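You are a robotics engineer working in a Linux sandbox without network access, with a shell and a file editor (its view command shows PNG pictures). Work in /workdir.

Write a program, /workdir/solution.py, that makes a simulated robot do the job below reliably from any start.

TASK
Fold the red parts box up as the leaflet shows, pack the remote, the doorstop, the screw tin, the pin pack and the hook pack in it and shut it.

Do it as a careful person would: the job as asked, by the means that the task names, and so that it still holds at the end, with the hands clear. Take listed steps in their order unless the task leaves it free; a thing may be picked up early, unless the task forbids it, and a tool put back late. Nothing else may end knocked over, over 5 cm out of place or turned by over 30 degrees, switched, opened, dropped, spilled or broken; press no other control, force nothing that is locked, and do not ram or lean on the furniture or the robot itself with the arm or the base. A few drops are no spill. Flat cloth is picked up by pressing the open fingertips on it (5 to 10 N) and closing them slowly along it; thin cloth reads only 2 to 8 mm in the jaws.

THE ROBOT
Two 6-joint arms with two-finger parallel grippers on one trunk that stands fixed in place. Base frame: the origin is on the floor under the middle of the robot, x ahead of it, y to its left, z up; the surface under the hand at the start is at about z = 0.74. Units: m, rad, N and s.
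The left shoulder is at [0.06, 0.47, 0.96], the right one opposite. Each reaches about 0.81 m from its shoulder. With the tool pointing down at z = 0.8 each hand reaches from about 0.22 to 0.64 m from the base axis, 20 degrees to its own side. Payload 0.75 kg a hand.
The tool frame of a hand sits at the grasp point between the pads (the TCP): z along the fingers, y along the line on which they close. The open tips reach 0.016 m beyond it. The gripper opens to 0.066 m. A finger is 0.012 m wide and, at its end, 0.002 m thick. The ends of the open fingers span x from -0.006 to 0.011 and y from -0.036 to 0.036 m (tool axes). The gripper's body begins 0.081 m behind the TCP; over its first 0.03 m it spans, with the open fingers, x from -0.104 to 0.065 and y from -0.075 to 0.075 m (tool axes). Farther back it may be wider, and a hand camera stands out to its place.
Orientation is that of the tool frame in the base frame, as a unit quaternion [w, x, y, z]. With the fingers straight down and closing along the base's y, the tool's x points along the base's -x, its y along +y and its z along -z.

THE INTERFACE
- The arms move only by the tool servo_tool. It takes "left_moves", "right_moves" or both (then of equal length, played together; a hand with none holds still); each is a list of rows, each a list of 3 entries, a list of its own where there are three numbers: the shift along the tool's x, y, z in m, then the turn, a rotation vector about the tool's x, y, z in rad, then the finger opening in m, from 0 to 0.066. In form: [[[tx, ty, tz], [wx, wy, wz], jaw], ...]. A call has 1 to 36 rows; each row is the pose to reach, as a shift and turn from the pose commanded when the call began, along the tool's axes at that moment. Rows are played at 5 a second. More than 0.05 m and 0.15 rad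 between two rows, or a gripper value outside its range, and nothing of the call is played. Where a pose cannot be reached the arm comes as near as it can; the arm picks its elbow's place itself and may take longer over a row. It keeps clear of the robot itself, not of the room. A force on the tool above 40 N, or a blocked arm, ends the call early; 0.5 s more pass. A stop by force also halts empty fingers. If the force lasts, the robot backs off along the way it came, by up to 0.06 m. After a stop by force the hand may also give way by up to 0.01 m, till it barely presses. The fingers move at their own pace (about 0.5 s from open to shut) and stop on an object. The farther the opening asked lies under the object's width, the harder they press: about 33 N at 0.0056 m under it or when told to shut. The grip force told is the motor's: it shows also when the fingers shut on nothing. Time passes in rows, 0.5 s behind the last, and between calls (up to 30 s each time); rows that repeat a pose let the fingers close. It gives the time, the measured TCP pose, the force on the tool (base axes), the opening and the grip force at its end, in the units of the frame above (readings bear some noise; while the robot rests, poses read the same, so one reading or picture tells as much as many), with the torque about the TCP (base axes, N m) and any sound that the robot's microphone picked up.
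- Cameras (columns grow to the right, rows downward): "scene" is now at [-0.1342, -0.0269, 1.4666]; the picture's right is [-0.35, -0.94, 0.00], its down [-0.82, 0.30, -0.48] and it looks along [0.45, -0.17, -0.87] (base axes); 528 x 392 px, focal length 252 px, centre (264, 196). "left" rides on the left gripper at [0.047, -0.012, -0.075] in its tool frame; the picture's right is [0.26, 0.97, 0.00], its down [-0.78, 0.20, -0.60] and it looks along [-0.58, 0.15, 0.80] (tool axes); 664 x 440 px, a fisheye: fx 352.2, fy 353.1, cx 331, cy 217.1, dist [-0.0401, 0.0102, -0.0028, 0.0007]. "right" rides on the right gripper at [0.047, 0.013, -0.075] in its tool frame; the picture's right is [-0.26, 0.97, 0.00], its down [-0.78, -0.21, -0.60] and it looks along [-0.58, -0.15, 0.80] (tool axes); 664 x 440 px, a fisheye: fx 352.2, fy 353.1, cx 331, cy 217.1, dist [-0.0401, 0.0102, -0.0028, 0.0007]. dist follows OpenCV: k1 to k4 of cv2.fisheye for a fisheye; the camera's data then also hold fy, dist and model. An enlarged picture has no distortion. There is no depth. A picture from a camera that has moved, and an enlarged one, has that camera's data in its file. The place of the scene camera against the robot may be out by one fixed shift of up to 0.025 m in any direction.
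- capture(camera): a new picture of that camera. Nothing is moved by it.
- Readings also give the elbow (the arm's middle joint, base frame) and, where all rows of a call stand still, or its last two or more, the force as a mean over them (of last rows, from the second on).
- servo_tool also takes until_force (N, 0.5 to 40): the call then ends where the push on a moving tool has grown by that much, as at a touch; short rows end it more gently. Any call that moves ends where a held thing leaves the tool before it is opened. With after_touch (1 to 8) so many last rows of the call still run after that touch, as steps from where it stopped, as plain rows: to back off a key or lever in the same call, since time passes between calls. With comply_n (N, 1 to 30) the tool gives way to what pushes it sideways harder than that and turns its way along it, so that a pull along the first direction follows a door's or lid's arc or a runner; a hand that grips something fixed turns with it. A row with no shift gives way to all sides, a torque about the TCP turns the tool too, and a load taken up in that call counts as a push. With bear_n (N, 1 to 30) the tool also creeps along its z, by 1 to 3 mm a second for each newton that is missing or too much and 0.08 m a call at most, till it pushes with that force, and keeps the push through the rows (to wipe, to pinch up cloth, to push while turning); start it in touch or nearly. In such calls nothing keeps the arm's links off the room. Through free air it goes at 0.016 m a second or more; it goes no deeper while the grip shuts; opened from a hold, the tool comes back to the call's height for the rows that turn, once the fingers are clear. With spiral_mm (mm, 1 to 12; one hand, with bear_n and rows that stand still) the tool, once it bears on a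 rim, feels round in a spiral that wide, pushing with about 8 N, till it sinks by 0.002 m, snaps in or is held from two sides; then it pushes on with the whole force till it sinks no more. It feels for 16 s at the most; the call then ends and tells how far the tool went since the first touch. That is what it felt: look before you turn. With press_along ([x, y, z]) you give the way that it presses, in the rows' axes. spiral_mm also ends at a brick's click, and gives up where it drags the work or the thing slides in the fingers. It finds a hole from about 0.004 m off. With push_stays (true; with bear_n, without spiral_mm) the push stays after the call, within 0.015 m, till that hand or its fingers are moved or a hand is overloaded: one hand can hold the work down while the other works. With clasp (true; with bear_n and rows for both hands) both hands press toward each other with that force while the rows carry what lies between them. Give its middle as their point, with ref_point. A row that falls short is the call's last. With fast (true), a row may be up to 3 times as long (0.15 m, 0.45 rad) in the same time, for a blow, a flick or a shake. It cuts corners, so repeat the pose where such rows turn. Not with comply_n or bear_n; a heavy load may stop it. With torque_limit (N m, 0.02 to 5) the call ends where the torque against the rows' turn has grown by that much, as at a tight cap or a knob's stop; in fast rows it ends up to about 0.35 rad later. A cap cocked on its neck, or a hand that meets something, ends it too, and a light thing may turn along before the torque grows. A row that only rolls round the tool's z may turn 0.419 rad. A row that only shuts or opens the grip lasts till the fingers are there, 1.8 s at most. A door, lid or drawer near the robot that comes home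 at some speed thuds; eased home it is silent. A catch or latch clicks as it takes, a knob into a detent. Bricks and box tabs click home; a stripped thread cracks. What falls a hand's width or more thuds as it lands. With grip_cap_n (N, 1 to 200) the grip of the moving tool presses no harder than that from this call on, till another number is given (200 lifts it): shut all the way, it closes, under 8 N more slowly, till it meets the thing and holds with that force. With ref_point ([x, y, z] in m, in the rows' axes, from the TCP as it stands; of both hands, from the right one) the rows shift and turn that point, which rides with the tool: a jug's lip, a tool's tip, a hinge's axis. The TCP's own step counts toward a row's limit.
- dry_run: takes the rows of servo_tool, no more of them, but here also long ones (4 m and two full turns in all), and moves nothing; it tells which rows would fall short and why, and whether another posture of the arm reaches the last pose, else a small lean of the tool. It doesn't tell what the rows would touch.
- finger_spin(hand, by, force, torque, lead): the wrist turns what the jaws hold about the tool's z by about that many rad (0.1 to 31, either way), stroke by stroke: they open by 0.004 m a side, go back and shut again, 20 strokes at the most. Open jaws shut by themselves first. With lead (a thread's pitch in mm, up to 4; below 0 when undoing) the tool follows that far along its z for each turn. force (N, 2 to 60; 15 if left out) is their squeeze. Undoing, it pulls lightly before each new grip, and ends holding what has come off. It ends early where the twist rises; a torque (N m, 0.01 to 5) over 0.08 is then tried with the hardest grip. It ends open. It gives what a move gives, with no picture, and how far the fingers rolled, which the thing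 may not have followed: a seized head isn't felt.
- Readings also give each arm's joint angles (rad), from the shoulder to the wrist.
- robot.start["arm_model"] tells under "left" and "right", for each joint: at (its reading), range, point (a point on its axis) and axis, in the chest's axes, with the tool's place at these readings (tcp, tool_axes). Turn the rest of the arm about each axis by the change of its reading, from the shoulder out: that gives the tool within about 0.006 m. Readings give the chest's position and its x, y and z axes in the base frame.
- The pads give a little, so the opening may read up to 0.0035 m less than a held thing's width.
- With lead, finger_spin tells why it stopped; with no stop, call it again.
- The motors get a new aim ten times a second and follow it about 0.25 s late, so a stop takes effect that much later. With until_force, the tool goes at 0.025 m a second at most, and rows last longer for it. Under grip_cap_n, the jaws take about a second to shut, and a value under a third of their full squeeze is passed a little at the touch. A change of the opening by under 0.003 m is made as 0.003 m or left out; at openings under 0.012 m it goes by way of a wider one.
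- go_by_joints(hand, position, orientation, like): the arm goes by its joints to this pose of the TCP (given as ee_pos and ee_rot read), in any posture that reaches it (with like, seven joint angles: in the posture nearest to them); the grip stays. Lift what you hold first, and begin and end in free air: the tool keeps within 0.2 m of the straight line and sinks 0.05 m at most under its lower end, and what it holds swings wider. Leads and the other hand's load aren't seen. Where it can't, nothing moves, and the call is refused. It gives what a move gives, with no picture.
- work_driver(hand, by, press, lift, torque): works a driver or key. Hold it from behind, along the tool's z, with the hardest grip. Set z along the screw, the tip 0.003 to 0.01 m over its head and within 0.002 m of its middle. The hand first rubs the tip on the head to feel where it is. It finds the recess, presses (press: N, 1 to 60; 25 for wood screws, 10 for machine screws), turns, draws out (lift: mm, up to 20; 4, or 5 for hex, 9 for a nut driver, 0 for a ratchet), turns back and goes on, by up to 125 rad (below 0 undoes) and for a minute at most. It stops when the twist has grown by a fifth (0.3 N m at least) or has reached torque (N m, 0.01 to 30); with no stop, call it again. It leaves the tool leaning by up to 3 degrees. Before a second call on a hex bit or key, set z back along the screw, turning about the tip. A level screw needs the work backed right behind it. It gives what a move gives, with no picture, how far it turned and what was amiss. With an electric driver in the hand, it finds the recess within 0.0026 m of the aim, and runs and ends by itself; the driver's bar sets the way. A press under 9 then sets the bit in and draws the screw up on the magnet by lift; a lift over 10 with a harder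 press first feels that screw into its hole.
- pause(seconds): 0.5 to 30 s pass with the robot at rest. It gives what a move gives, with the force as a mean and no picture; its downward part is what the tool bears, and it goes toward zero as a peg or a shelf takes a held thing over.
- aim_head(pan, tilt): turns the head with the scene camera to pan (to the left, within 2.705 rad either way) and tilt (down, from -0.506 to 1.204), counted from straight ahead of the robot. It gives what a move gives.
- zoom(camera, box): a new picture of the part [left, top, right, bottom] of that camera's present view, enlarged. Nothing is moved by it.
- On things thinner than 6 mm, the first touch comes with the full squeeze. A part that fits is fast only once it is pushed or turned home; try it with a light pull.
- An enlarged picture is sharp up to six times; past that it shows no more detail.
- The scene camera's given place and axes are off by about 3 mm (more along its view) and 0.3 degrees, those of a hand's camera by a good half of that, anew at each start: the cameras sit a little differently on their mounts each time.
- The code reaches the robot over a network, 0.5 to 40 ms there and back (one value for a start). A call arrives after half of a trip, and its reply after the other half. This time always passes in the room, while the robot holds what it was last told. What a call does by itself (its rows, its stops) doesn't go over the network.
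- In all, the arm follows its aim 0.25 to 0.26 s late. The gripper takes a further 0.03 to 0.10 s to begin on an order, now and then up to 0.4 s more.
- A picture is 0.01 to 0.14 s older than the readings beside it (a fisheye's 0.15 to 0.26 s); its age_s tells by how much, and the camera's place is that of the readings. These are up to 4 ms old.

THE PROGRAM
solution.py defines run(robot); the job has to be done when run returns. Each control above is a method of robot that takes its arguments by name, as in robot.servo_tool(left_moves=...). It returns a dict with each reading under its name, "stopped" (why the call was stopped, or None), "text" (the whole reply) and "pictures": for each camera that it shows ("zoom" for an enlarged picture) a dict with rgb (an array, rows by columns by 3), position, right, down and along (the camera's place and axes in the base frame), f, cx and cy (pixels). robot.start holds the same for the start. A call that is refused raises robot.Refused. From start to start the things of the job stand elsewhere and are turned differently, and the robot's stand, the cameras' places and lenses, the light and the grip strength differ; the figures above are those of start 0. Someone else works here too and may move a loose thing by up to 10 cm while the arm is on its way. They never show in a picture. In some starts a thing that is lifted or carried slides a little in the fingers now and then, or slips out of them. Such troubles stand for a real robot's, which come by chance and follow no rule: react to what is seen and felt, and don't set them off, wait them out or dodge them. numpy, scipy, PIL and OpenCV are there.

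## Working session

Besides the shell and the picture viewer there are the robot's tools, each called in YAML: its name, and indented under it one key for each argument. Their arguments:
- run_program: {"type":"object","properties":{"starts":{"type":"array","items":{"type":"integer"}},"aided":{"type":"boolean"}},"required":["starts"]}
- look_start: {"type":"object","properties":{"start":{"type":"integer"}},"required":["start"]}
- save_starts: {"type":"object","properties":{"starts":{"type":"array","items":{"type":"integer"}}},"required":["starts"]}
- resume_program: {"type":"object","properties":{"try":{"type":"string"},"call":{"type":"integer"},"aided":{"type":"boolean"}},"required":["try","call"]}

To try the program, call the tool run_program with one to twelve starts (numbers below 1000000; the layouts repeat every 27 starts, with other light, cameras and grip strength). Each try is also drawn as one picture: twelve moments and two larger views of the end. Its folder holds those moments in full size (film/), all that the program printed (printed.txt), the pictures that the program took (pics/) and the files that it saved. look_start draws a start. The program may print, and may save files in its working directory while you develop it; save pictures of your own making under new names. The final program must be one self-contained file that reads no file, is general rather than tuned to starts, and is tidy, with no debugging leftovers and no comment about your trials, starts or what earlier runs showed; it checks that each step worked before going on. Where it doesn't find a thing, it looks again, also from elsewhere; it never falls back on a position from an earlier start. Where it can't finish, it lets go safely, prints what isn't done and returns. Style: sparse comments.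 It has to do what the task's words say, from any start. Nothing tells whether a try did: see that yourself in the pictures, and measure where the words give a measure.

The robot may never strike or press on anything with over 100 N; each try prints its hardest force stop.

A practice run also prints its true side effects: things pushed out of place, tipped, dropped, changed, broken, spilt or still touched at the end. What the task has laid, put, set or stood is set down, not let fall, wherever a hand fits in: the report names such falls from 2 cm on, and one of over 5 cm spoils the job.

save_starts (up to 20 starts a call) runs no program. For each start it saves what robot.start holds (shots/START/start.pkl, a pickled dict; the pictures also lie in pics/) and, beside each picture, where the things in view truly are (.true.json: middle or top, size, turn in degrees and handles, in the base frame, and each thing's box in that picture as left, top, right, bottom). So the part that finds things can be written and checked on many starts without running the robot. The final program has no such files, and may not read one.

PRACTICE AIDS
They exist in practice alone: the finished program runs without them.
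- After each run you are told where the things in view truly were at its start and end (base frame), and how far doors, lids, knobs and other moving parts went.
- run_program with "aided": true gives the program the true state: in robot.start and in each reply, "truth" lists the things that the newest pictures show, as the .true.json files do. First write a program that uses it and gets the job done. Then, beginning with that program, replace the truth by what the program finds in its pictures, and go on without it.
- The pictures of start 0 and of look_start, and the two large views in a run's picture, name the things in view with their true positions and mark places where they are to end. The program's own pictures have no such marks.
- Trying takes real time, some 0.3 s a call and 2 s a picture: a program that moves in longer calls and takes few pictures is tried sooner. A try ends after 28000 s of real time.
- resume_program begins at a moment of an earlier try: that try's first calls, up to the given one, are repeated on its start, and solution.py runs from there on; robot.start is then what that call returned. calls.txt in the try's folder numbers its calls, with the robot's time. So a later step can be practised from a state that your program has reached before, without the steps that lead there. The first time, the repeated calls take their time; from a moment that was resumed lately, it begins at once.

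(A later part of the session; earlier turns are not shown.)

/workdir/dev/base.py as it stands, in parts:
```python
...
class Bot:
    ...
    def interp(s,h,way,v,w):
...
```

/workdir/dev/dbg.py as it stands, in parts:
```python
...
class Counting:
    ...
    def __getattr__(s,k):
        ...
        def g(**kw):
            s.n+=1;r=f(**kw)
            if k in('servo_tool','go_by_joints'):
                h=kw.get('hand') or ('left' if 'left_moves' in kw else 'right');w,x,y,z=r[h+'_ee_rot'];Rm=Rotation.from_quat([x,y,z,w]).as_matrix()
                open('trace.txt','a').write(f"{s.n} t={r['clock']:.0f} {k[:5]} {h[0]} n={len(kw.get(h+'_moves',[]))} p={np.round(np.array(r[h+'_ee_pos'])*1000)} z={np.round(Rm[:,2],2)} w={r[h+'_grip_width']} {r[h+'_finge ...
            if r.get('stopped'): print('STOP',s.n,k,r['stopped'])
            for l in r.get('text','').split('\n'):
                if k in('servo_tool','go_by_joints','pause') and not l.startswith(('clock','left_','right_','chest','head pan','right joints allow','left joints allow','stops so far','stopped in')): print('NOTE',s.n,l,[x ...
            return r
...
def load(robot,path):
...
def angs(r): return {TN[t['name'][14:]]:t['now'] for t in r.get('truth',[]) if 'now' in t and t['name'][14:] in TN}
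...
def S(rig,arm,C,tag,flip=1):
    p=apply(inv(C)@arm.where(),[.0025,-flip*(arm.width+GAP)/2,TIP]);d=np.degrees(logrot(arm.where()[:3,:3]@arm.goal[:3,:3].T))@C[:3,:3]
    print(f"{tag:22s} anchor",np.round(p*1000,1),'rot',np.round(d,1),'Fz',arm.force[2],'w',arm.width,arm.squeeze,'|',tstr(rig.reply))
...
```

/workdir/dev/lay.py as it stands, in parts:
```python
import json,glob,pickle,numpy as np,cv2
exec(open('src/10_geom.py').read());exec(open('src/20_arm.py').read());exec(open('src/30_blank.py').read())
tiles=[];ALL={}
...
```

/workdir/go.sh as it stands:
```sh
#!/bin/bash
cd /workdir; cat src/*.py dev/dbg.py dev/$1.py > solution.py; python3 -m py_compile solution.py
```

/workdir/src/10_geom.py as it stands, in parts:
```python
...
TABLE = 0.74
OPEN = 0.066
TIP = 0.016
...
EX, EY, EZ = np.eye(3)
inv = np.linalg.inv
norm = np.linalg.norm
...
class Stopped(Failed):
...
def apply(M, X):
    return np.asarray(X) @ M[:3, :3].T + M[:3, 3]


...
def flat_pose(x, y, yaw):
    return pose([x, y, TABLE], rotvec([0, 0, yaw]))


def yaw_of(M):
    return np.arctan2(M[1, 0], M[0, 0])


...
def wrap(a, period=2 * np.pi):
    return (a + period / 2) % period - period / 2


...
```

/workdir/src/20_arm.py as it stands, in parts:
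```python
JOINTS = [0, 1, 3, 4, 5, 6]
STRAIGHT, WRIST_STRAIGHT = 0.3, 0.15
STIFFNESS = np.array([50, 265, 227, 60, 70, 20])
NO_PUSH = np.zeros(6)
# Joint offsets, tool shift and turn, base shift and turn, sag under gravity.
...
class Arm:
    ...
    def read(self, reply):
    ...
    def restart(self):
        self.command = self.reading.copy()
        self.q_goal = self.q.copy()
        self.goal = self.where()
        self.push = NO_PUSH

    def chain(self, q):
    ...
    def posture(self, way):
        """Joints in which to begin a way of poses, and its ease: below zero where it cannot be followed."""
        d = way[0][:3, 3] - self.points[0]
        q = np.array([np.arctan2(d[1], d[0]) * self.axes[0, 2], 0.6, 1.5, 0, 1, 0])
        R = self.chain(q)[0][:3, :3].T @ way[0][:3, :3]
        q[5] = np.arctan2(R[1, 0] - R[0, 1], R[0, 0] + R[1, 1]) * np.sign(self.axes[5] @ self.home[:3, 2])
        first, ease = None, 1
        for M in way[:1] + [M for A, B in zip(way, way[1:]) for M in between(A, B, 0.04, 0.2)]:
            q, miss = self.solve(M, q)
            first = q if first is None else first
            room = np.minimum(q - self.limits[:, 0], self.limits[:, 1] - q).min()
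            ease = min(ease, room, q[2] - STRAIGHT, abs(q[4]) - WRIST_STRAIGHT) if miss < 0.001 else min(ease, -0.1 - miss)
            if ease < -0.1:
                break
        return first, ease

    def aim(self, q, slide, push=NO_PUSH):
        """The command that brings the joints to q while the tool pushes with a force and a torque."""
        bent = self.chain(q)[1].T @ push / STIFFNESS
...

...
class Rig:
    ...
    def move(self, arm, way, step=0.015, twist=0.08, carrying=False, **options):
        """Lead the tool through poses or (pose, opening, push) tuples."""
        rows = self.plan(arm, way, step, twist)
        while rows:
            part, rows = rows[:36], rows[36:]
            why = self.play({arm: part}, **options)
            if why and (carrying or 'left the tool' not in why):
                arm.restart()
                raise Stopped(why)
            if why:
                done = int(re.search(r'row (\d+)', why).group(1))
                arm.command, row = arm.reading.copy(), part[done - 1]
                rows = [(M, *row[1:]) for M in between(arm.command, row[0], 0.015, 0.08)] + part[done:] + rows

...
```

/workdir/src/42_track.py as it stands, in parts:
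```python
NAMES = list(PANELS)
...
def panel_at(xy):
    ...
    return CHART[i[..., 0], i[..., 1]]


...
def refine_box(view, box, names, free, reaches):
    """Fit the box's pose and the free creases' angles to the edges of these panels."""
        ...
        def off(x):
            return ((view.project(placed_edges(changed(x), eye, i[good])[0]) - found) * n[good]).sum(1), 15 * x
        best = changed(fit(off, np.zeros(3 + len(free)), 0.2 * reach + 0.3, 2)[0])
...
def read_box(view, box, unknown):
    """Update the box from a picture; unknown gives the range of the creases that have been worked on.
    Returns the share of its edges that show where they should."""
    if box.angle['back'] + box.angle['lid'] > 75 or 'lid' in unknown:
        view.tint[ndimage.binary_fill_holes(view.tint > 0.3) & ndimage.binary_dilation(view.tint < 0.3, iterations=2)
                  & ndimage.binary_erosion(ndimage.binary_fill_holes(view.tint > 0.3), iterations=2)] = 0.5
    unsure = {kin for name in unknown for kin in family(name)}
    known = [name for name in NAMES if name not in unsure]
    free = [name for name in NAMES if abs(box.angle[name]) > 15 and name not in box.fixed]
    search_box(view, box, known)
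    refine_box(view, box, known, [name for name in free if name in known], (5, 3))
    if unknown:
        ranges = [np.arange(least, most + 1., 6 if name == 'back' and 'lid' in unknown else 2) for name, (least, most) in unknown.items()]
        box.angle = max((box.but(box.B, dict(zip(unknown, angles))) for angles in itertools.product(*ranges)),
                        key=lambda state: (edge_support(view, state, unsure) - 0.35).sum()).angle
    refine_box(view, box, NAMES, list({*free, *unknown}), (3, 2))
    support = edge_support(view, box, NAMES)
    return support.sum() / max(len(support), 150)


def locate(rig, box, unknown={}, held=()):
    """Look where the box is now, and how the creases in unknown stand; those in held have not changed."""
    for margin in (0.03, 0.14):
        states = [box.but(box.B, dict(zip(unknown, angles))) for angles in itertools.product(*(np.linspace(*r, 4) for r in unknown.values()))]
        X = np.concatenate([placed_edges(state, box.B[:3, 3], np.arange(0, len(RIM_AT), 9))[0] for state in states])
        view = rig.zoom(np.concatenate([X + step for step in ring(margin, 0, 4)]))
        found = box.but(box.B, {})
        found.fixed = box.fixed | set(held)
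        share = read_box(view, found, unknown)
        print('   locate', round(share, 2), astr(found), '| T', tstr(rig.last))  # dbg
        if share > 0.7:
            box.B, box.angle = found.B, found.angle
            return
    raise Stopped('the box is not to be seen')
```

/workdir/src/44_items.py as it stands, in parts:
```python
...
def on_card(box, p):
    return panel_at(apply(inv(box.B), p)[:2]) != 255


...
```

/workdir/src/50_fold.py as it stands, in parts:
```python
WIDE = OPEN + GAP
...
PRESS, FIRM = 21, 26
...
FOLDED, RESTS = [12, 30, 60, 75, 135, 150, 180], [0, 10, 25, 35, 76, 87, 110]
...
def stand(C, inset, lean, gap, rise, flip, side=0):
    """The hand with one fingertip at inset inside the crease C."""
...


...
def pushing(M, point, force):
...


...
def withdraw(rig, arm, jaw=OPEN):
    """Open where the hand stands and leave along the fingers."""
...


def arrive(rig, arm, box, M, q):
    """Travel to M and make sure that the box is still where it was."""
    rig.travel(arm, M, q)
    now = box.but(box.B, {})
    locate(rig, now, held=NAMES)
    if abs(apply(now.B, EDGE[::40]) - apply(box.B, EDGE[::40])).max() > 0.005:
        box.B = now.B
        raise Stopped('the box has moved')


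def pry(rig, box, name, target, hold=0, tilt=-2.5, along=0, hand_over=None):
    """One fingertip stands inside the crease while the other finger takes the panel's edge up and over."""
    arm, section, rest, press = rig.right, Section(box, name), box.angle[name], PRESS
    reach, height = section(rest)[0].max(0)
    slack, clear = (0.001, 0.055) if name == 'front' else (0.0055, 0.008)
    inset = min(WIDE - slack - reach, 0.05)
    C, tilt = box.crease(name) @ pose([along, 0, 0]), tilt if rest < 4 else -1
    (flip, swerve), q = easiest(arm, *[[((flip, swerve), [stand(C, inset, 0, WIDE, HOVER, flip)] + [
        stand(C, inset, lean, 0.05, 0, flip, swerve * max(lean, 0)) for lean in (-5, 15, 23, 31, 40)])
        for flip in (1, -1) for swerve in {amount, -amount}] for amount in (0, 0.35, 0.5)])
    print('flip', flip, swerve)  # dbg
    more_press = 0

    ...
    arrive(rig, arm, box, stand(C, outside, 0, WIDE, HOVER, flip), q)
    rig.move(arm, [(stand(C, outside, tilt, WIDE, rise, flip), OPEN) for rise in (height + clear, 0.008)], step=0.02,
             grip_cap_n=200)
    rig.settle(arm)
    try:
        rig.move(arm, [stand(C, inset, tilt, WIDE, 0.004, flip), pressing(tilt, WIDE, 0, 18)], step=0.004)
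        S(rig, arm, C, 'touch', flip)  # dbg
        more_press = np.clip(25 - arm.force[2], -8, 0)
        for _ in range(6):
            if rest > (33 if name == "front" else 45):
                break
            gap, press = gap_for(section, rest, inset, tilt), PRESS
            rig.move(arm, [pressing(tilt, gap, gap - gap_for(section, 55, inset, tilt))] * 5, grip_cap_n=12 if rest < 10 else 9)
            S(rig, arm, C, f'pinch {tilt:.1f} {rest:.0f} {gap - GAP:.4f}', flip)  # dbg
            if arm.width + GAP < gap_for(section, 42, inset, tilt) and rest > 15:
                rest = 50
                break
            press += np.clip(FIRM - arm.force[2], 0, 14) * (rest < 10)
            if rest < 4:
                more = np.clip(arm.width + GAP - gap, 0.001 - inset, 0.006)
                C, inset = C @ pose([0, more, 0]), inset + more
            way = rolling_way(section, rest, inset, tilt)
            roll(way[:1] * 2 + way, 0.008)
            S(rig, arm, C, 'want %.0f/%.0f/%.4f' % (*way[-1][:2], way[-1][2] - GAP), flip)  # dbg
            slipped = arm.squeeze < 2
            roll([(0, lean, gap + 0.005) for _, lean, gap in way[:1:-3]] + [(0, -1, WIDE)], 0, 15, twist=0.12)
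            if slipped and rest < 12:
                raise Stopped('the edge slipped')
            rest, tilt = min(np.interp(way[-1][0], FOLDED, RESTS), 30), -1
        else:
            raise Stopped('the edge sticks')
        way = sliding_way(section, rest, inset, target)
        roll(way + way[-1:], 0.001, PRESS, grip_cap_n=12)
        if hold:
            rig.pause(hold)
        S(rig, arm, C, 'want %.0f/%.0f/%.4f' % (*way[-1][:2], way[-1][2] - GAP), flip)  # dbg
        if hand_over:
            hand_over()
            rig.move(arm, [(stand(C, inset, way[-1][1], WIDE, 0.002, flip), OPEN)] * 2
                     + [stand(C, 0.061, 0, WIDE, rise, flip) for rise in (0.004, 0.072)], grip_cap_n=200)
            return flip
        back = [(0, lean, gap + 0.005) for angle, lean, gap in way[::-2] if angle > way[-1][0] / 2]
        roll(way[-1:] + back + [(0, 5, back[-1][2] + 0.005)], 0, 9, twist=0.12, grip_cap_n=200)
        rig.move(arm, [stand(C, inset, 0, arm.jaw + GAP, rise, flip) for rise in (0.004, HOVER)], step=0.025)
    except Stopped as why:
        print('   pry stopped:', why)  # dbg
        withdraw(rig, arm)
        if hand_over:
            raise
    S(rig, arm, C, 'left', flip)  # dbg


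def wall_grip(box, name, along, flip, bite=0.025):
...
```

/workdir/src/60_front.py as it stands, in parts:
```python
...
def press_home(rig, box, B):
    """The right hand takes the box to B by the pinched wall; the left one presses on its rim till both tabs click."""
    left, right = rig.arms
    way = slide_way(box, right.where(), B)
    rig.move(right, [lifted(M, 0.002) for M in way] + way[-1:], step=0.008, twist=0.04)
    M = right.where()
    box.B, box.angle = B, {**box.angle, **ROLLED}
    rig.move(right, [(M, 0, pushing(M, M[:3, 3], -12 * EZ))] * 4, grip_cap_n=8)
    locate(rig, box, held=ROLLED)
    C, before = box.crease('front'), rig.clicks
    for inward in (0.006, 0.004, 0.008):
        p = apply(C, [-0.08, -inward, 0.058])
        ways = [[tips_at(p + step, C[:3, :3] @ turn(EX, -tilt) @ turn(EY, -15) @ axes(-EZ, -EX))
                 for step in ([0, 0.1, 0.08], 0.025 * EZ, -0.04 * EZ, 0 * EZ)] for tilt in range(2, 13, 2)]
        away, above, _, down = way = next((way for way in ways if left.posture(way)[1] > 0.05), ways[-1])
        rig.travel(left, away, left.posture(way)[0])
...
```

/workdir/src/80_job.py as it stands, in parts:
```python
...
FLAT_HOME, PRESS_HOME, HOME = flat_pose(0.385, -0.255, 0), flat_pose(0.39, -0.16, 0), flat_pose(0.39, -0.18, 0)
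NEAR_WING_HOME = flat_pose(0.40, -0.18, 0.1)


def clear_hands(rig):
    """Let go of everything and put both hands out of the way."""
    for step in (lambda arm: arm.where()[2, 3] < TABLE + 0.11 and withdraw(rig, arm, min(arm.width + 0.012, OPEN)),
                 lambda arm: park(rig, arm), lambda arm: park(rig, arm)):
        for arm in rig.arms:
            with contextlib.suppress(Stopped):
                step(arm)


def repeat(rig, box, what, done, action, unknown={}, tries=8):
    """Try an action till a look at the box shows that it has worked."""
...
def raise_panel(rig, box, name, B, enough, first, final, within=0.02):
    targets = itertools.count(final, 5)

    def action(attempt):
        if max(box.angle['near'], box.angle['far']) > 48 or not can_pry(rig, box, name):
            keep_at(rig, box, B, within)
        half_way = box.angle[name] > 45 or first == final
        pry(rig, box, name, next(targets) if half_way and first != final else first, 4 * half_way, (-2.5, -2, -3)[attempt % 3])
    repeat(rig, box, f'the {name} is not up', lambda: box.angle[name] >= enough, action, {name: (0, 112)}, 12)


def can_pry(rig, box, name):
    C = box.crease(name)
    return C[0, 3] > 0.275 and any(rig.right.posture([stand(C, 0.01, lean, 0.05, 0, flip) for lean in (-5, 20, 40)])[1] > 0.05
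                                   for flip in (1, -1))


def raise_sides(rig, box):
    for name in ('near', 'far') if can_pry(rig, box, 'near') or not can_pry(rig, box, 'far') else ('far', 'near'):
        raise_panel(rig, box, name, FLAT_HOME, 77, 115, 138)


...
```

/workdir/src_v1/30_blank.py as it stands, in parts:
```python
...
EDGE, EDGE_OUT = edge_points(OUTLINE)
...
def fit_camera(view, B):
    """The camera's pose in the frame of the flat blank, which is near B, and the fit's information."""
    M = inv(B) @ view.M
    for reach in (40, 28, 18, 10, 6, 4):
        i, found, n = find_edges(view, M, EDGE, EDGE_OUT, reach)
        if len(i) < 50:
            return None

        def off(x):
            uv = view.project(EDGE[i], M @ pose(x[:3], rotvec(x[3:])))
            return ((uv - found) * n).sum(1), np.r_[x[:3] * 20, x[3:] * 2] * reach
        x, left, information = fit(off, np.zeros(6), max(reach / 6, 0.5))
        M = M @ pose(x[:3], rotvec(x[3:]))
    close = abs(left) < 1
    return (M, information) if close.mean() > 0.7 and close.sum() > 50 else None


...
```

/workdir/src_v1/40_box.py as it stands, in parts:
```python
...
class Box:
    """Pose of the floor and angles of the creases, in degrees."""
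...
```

```bash
cd /workdir && python3 - <<'EOF'
def rep(path,*pairs):
    s=open(path).read()
    for a,b in zip(pairs[::2],pairs[1::2]):
        assert s.count(a)==1,(path,a,s.count(a))
        s=s.replace(a,b)
    open(path,'w').write(s)
open('/workdir/rep.py','w').write('''def rep(path,*pairs):
    s=open(path).read()
    for a,b in zip(pairs[::2],pairs[1::2]):
        assert s.count(a)==1,(path,a,s.count(a))
        s=s.replace(a,b)
    open(path,'w').write(s)
''')
rep('src/20_arm.py',
"""        self.command = self.reading.copy()
        self.q_goal""","""        self.command = self.aim(self.q, np.zeros(6))
        self.q_goal""",
"""arm.command, row = arm.reading.copy(), part[done - 1]""","""arm.command, row = arm.aim(arm.q, np.zeros(6)), part[done - 1]""",
"""            ease = min(ease, room, q[2] - STRAIGHT, abs(q[4]) - WRIST_STRAIGHT) if miss < 0.001 else min(ease, -0.1 - miss)
""","""            tips = apply(self.chain(q)[0], [[0, y, TIP] for y in (-OPEN / 2, OPEN / 2)])
            if tips[:, 2].min() < TABLE + 0.03:
                room = min(room, 20 * (tips[:, 0].min() - BODY_FRONT))
            ease = min(ease, room, q[2] - STRAIGHT, abs(q[4]) - WRIST_STRAIGHT) if miss < 0.001 else min(ease, -0.1 - miss)
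""",
"STRAIGHT, WRIST_STRAIGHT = 0.3, 0.15\n","STRAIGHT, WRIST_STRAIGHT = 0.3, 0.15\nBODY_FRONT = 0.232\n")
rep('src/42_track.py',
"* n[good]).sum(1), 15 * x","* n[good]).sum(1), np.r_[15 * x[:3], 60 * x[3:]]",
"""    refine_box(view, box, NAMES, list({*free, *unknown}), (3, 2))
""","""    refine_box(view, box, NAMES, sorted({*free, *unknown}), (3, 2))
    box.angle.update({name: np.clip(box.angle[name], *limits) for name, limits in unknown.items()})
""",
"""        share = read_box(view, found, unknown)
""","""        note(rig, found, unknown)  # dbg
        share = read_box(view, found, unknown)
""")
rep('src/44_items.py',"return panel_at(apply(inv(box.B), p)[:2]) != 255","return panel_at(apply(inv(box.B), p)[:2]) in [NAMES.index(name) for name in ('floor', 'back', 'lid')]")
rep('src/50_fold.py',
"""    if abs(apply(now.B, EDGE[::40]) - apply(box.B, EDGE[::40])).max() > 0.005:
""","""    if norm((now.B @ inv(box.B) @ M - M)[:3, 3]) > 0.004 or abs(wrap(yaw_of(now.B) - yaw_of(box.B))) > 0.035:
""",
"""    reach, height = section(rest)[0].max(0)
""","""    reach, height = section(rest - 8 * (name != 'front' and 30 < rest < 56))[0][:, 0].max(), section(rest)[0][:, 1].max()
""",
"""        for _ in range(6):
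            if rest > (33 if name == "front" else 45):
                break
""","""        for rolls in itertools.count():
            if rest > (33 if name == 'front' else 52):
                break
""",
"""and rest > 15:
                rest = 50
                break
            press += np.clip(FIRM - arm.force[2], 0, 14) * (rest < 10)
""","""and rest > 15:
                rest = 50
                break
            if rolls == 2:
                raise Stopped('the edge sticks')
            press += np.clip(FIRM - arm.force[2], 0, 14 if rest < 10 else 9)
""",
"""            rest, tilt = min(np.interp(way[-1][0], FOLDED, RESTS), 30), -1
        else:
            raise Stopped('the edge sticks')
""","""            rest, tilt = min(np.interp(way[-1][0] - 3, FOLDED, RESTS), 40), -1
""")
rep('src/60_front.py',
"""    rig.move(right, [(M, 0, pushing(M, M[:3, 3], -12 * EZ))] * 4, grip_cap_n=8)""",
"""    rig.move(right, [(M, 0, pushing(M, M[:3, 3], -20 * EZ))] * 4, grip_cap_n=10)""")
rep('src/80_job.py',
"withdraw(rig, arm, min(arm.width + 0.012, OPEN))","withdraw(rig, arm)",
"NEAR_WING_HOME = flat_pose(0.40, -0.18, 0.1)\n","NEAR_WING_HOME = flat_pose(0.40, -0.18, 0.1)\nSIDE_HOMES = {'near': flat_pose(0.42, -0.255, 0), 'far': flat_pose(0.395, -0.255, 0)}\n",
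"""    targets = itertools.count(final, 5)
""","""    targets = [first]
""",
"""        half_way = box.angle[name] > 45 or first == final
        pry(rig, box, name, next(targets) if half_way and first != final else first, 4 * half_way, (-2.5, -2, -3)[attempt % 3])
    repeat(rig, box, f'the {name} is not up', lambda: box.angle[name] >= enough, action, {name: (0, 112)}, 12)
""","""        half_way = box.angle[name] > 52 and first != final
        target = max(targets[-1] + 5, final) if half_way else first
        if pry(rig, box, name, target, 4 * (target >= final), (-2.5, -2, -3)[attempt % 3]):
            targets.append(target)
    repeat(rig, box, f'the {name} is not up', lambda: box.angle[name] >= enough and max(targets) >= final, action, {name: (0, 112)}, 20)
""",
"""    return C[0, 3] > 0.275 and any(rig.right.posture([stand(C, 0.01, lean, 0.05, 0, flip) for lean in (-5, 20, 40)])[1] > 0.05
                                   for flip in (1, -1))""","""    return any(rig.right.posture([stand(C, 0.009, lean, gap, 0, flip) for lean, gap in ((-5, WIDE), (20, 0.05), (40, 0.05))])[1] > 0.05
               for flip in (1, -1))""",
"raise_panel(rig, box, name, FLAT_HOME, 77, 115, 138)","raise_panel(rig, box, name, SIDE_HOMES[name], 77, 115, 138)")
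rep('src/50_fold.py',
"""            raise
    S(rig, arm, C, 'left', flip)  # dbg
""","""            raise
        return None
    S(rig, arm, C, 'left', flip)  # dbg
    return flip
""",
'''    """One fingertip stands inside the crease while the other finger takes the panel's edge up and over."""''',
'''    """One fingertip stands inside the crease while the other finger takes the panel's edge up and over.
    Returns which way round the hand stood, or None if the panel has not got to its target."""''')
rep('dev/dbg.py',"            s.n+=1;r=f(**kw)\n","            s.n+=1;r=f(**kw);s.zooms=s.__dict__.get('zooms',0)+(k=='zoom')\n")
open('dev/dbg.py','a').write('''
def note(rig,box,unknown):
    T=[t for t in rig.last.get('truth',[]) if t['name']=='red parts box']
    with open('locates.pkl','ab') as f: pickle.dump(dict(zoom=rig.robot.zooms,n=rig.robot.n,B=box.B,angle=dict(box.angle),fixed=set(box.fixed),unknown=unknown,shift=rig.scene_shift,T=T,TA=angs(rig.last)),f)
''')
EOF
sed -n '/^def raise_panel/,/^def fold_ears/p' src/80_job.py; ./go.sh full; cat > /tmp/t.py <<'EOF'
exec(open('/tmp/pre.py').read())
for s in (0,6,7):
    rig,x=load(Dummy,f'/workdir/runs/069_start{s}/ck_survey.pkl')
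    for name in('near','far'):
        print(s,name,[int(can_pry(rig,Box(flat_pose(x,-.255,0)),name)) for x in np.arange(.36,.50,.01)])
    print([int(can_pry(rig,Box(flat_pose(x,-.18,.1)),'near wing')) for x in np.arange(.36,.50,.01)])
EOF
python3 /tmp/t.py
```

```text
def raise_panel(rig, box, name, B, enough, first, final, within=0.02):
    targets = [first]

    def action(attempt):
        if max(box.angle['near'], box.angle['far']) > 48 or not can_pry(rig, box, name):
            keep_at(rig, box, B, within)
        half_way = box.angle[name] > 52 and first != final
        target = max(targets[-1] + 5, final) if half_way else first
        if pry(rig, box, name, target, 4 * (target >= final), (-2.5, -2, -3)[attempt % 3]):
            targets.append(target)
    repeat(rig, box, f'the {name} is not up', lambda: box.angle[name] >= enough and max(targets) >= final, action, {name: (0, 112)}, 20)


def can_pry(rig, box, name):
    C = box.crease(name)
    return any(rig.right.posture([stand(C, 0.009, lean, gap, 0, flip) for lean, gap in ((-5, WIDE), (20, 0.05), (40, 0.05))])[1] > 0.05
               for flip in (1, -1))


def raise_sides(rig, box):
    for name in ('near', 'far') if can_pry(rig, box, 'near') or not can_pry(rig, box, 'far') else ('far', 'near'):
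        raise_panel(rig, box, name, SIDE_HOMES[name], 77, 115, 138)


def fold_ears(rig, box):
0 near [0, 0, 0, 1, 1, 1, 1, 1, 1, 1, 1, 1, 1, 1, 1]
0 far [1, 1, 1, 1, 1, 1, 1, 1, 1, 1, 1, 0, 0, 0, 0]
[0, 0, 0, 0, 1, 1, 1, 1, 1, 1, 1, 1, 1, 1, 1]
6 near [0, 0, 0, 0, 1, 1, 1, 1, 1, 1, 1, 1, 1, 1, 1]
6 far [1, 1, 1, 1, 1, 1, 1, 1, 1, 1, 1, 0, 0, 0, 0]
[0, 1, 1, 1, 1, 1, 1, 1, 1, 1, 1, 1, 1, 1, 1]
7 near [0, 0, 0, 0, 1, 1, 1, 1, 1, 1, 1, 1, 1, 1, 1]
7 far [1, 1, 1, 1, 1, 1, 1, 1, 1, 1, 0, 0, 0, 0, 0]
[0, 1, 1, 1, 1, 1, 1, 1, 1, 1, 1, 1, 1, 1, 1]
```

```bash
cd /workdir; ls; ls src dev; wc -l src/*.py; cat src/80_job.py
```

```text
__pycache__
dev
go.sh
last.sh
mont.py
pics
rect.py
rep.py
runs
shots
solution.py
src
src_v1
start0
sumry.py
dev:
all_truth.pkl
base.py
cal.pkl
dbg.py
e1.py
e10.py
e11.py
e12.py
e13.py
e14.py
e15.py
e16.py
e17.py
e18.py
e19.py
e2.py
e20.py
e21.py
e22.py
e23.py
e24.py
e25.py
e26.py
e27.py
e28.py
e29.py
e3.py
e30.py
e31.py
e32.py
e33.py
e34.py
e4.py
e5.py
e6.py
e7.py
e8.py
e9.py
fit1.py
full.py
kin.py
lay.py
layouts.py
poses.pkl

src:
10_geom.py
20_arm.py
30_blank.py
35_survey.py
40_box.py
42_track.py
44_items.py
50_fold.py
60_front.py
65_pack.py
70_lid.py
80_job.py
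  164 src/10_geom.py
  304 src/20_arm.py
  116 src/30_blank.py
   60 src/35_survey.py
   55 src/40_box.py
  170 src/42_track.py
  131 src/44_items.py
  280 src/50_fold.py
   75 src/60_front.py
  225 src/65_pack.py
  130 src/70_lid.py
  143 src/80_job.py
 1853 total


# Where the box is kept: while it lies flat, while its front is pressed home, and after that.
FLAT_HOME, PRESS_HOME, HOME = flat_pose(0.385, -0.255, 0), flat_pose(0.39, -0.16, 0), flat_pose(0.39, -0.18, 0)
NEAR_WING_HOME = flat_pose(0.40, -0.18, 0.1)
SIDE_HOMES = {'near': flat_pose(0.42, -0.255, 0), 'far': flat_pose(0.395, -0.255, 0)}


def clear_hands(rig):
    """Let go of everything and put both hands out of the way."""
    for step in (lambda arm: arm.where()[2, 3] < TABLE + 0.11 and withdraw(rig, arm),
                 lambda arm: park(rig, arm), lambda arm: park(rig, arm)):
        for arm in rig.arms:
            with contextlib.suppress(Stopped):
                step(arm)


def repeat(rig, box, what, done, action, unknown={}, tries=8):
    """Try an action till a look at the box shows that it has worked."""
    for attempt in range(tries):
        if done():
            return
        print('STEP', what, attempt, 't=%.0f' % rig.clock)  # dbg
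        try:
            action(attempt)
            park(rig, rig.right)
            locate(rig, box, unknown)
        except Stopped as why:
            print('   stopped:', why)  # dbg
            clear_hands(rig)
            locate(rig, box, unknown)
    if not done():
        raise Failed(what)


def keep_at(rig, box, B, within=0.02):
    def there():
        turned = abs(wrap(yaw_of(box.B) - yaw_of(B))) if max(box.angle['near'], box.angle['far']) > 48 else 0
        return norm(box.B[:3, 3] - B[:3, 3]) < within and turned < 4 * within
    repeat(rig, box, 'the box is not in place', there, lambda _: shift_box(rig, box, B), tries=4)


def raise_panel(rig, box, name, B, enough, first, final, within=0.02):
    targets = [first]

    def action(attempt):
        if max(box.angle['near'], box.angle['far']) > 48 or not can_pry(rig, box, name):
            keep_at(rig, box, B, within)
        half_way = box.angle[name] > 52 and first != final
        target = max(targets[-1] + 5, final) if half_way else first
        if pry(rig, box, name, target, 4 * (target >= final), (-2.5, -2, -3)[attempt % 3]):
            targets.append(target)
    repeat(rig, box, f'the {name} is not up', lambda: box.angle[name] >= enough and max(targets) >= final, action, {name: (0, 112)}, 20)


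def can_pry(rig, box, name):
    C = box.crease(name)
    return any(rig.right.posture([stand(C, 0.009, lean, gap, 0, flip) for lean, gap in ((-5, WIDE), (20, 0.05), (40, 0.05))])[1] > 0.05
               for flip in (1, -1))


def raise_sides(rig, box):
    for name in ('near', 'far') if can_pry(rig, box, 'near') or not can_pry(rig, box, 'far') else ('far', 'near'):
        raise_panel(rig, box, name, SIDE_HOMES[name], 77, 115, 138)


def fold_ears(rig, box):
    keep_at(rig, box, FLAT_HOME, 0.015)
    held = None
    for name, target, x in (('near back ear', 160, -0.07), ('far back ear', 160, -0.07), ('far front ear', 150, -0.07),
                            ('near front ear', 150, 0.07)):
        def action(attempt):
            nonlocal held
            if held != x or rig.left.goal[2, 3] > TABLE + 0.05:
                clear_hands(rig)
                keep_at(rig, box, FLAT_HOME)
                hold_down(rig, box, x)
                held = x
            fold_ear(rig, box, name, min(target + 6 * attempt, 168))
        repeat(rig, box, f'the {name} is not in', lambda: box.angle[name] > 78, action, {name: (-6, 116)}, 5)
    clear_hands(rig)


def lock_front(rig, box):
    raise_panel(rig, box, 'inner', FLAT_HOME, 84, 125, 170)
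    raise_panel(rig, box, 'front', FLAT_HOME, 33, 80, 80)
    save(rig, 'front', box=box.__dict__)  # dbg
    roll_front(rig, box)
    clicks = press_home(rig, box, PRESS_HOME)
    locate(rig, box, {'front': (20, 94)})
    if clicks < 2 or box.angle['front'] < 80:
        raise Failed('the front wall is not locked')
    box.angle.update(ROLLED)
    box.fixed |= set(ROLLED)


def fold_lid_edges(rig, box):
    raise_panel(rig, box, 'flap', HOME, 52, 118, 118)
    raise_panel(rig, box, 'far wing', HOME, 83, 115, 150)
    raise_panel(rig, box, 'near wing', NEAR_WING_HOME, 83, 115, 150, 0.012)
    box.fixed |= {'flap', 'far wing', 'near wing'}


def pack_box(rig, box):
    keep_at(rig, box, HOME, 0.015)
    missing = pack(rig, box)
    if missing:
        raise Failed('not found: ' + ', '.join(missing))


def shut_box(rig, box):
    keep_at(rig, box, HOME, 0.015)
    repeat(rig, box, 'the back wall is not up', lambda: box.angle['back'] > 20, lambda _: raise_lid(rig, box), {'back': (0, 70)}, 4)
    save(rig, 'raised', box=box.__dict__)  # dbg

    def down():
        return box.angle['back'] + box.angle['lid']

    def action(attempt):
        if down() < 160:
            keep_at(rig, box, HOME, 0.015)
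            tuck_flap(rig, box, 110 + 3 * attempt)
        press_lid(rig, box)
    repeat(rig, box, 'the lid is not shut', lambda: down() > 176, action, {'back': (24, 90), 'lid': (0, 94)}, 6)


STEPS = {'fold the sides up': raise_sides, 'fold the ears in': fold_ears, 'lock the front wall': lock_front,
         'fold the wings and the flap': fold_lid_edges, 'pack the things': pack_box, 'shut the lid': shut_box}


def run(robot):
    robot = Counting(robot)  # dbg
    rig, to_do = Rig(robot), list(STEPS)
    try:
        box = survey(rig)
        save(rig, 'survey', box=box.__dict__)  # dbg
        for what, step in STEPS.items():
            step(rig, box)
            to_do.remove(what)
            save(rig, step.__name__, box=box.__dict__)  # dbg
    except Failed as why:
        print(f'Given up: {why}. Not done: {", ".join(to_do)}.')
    clear_hands(rig)
```

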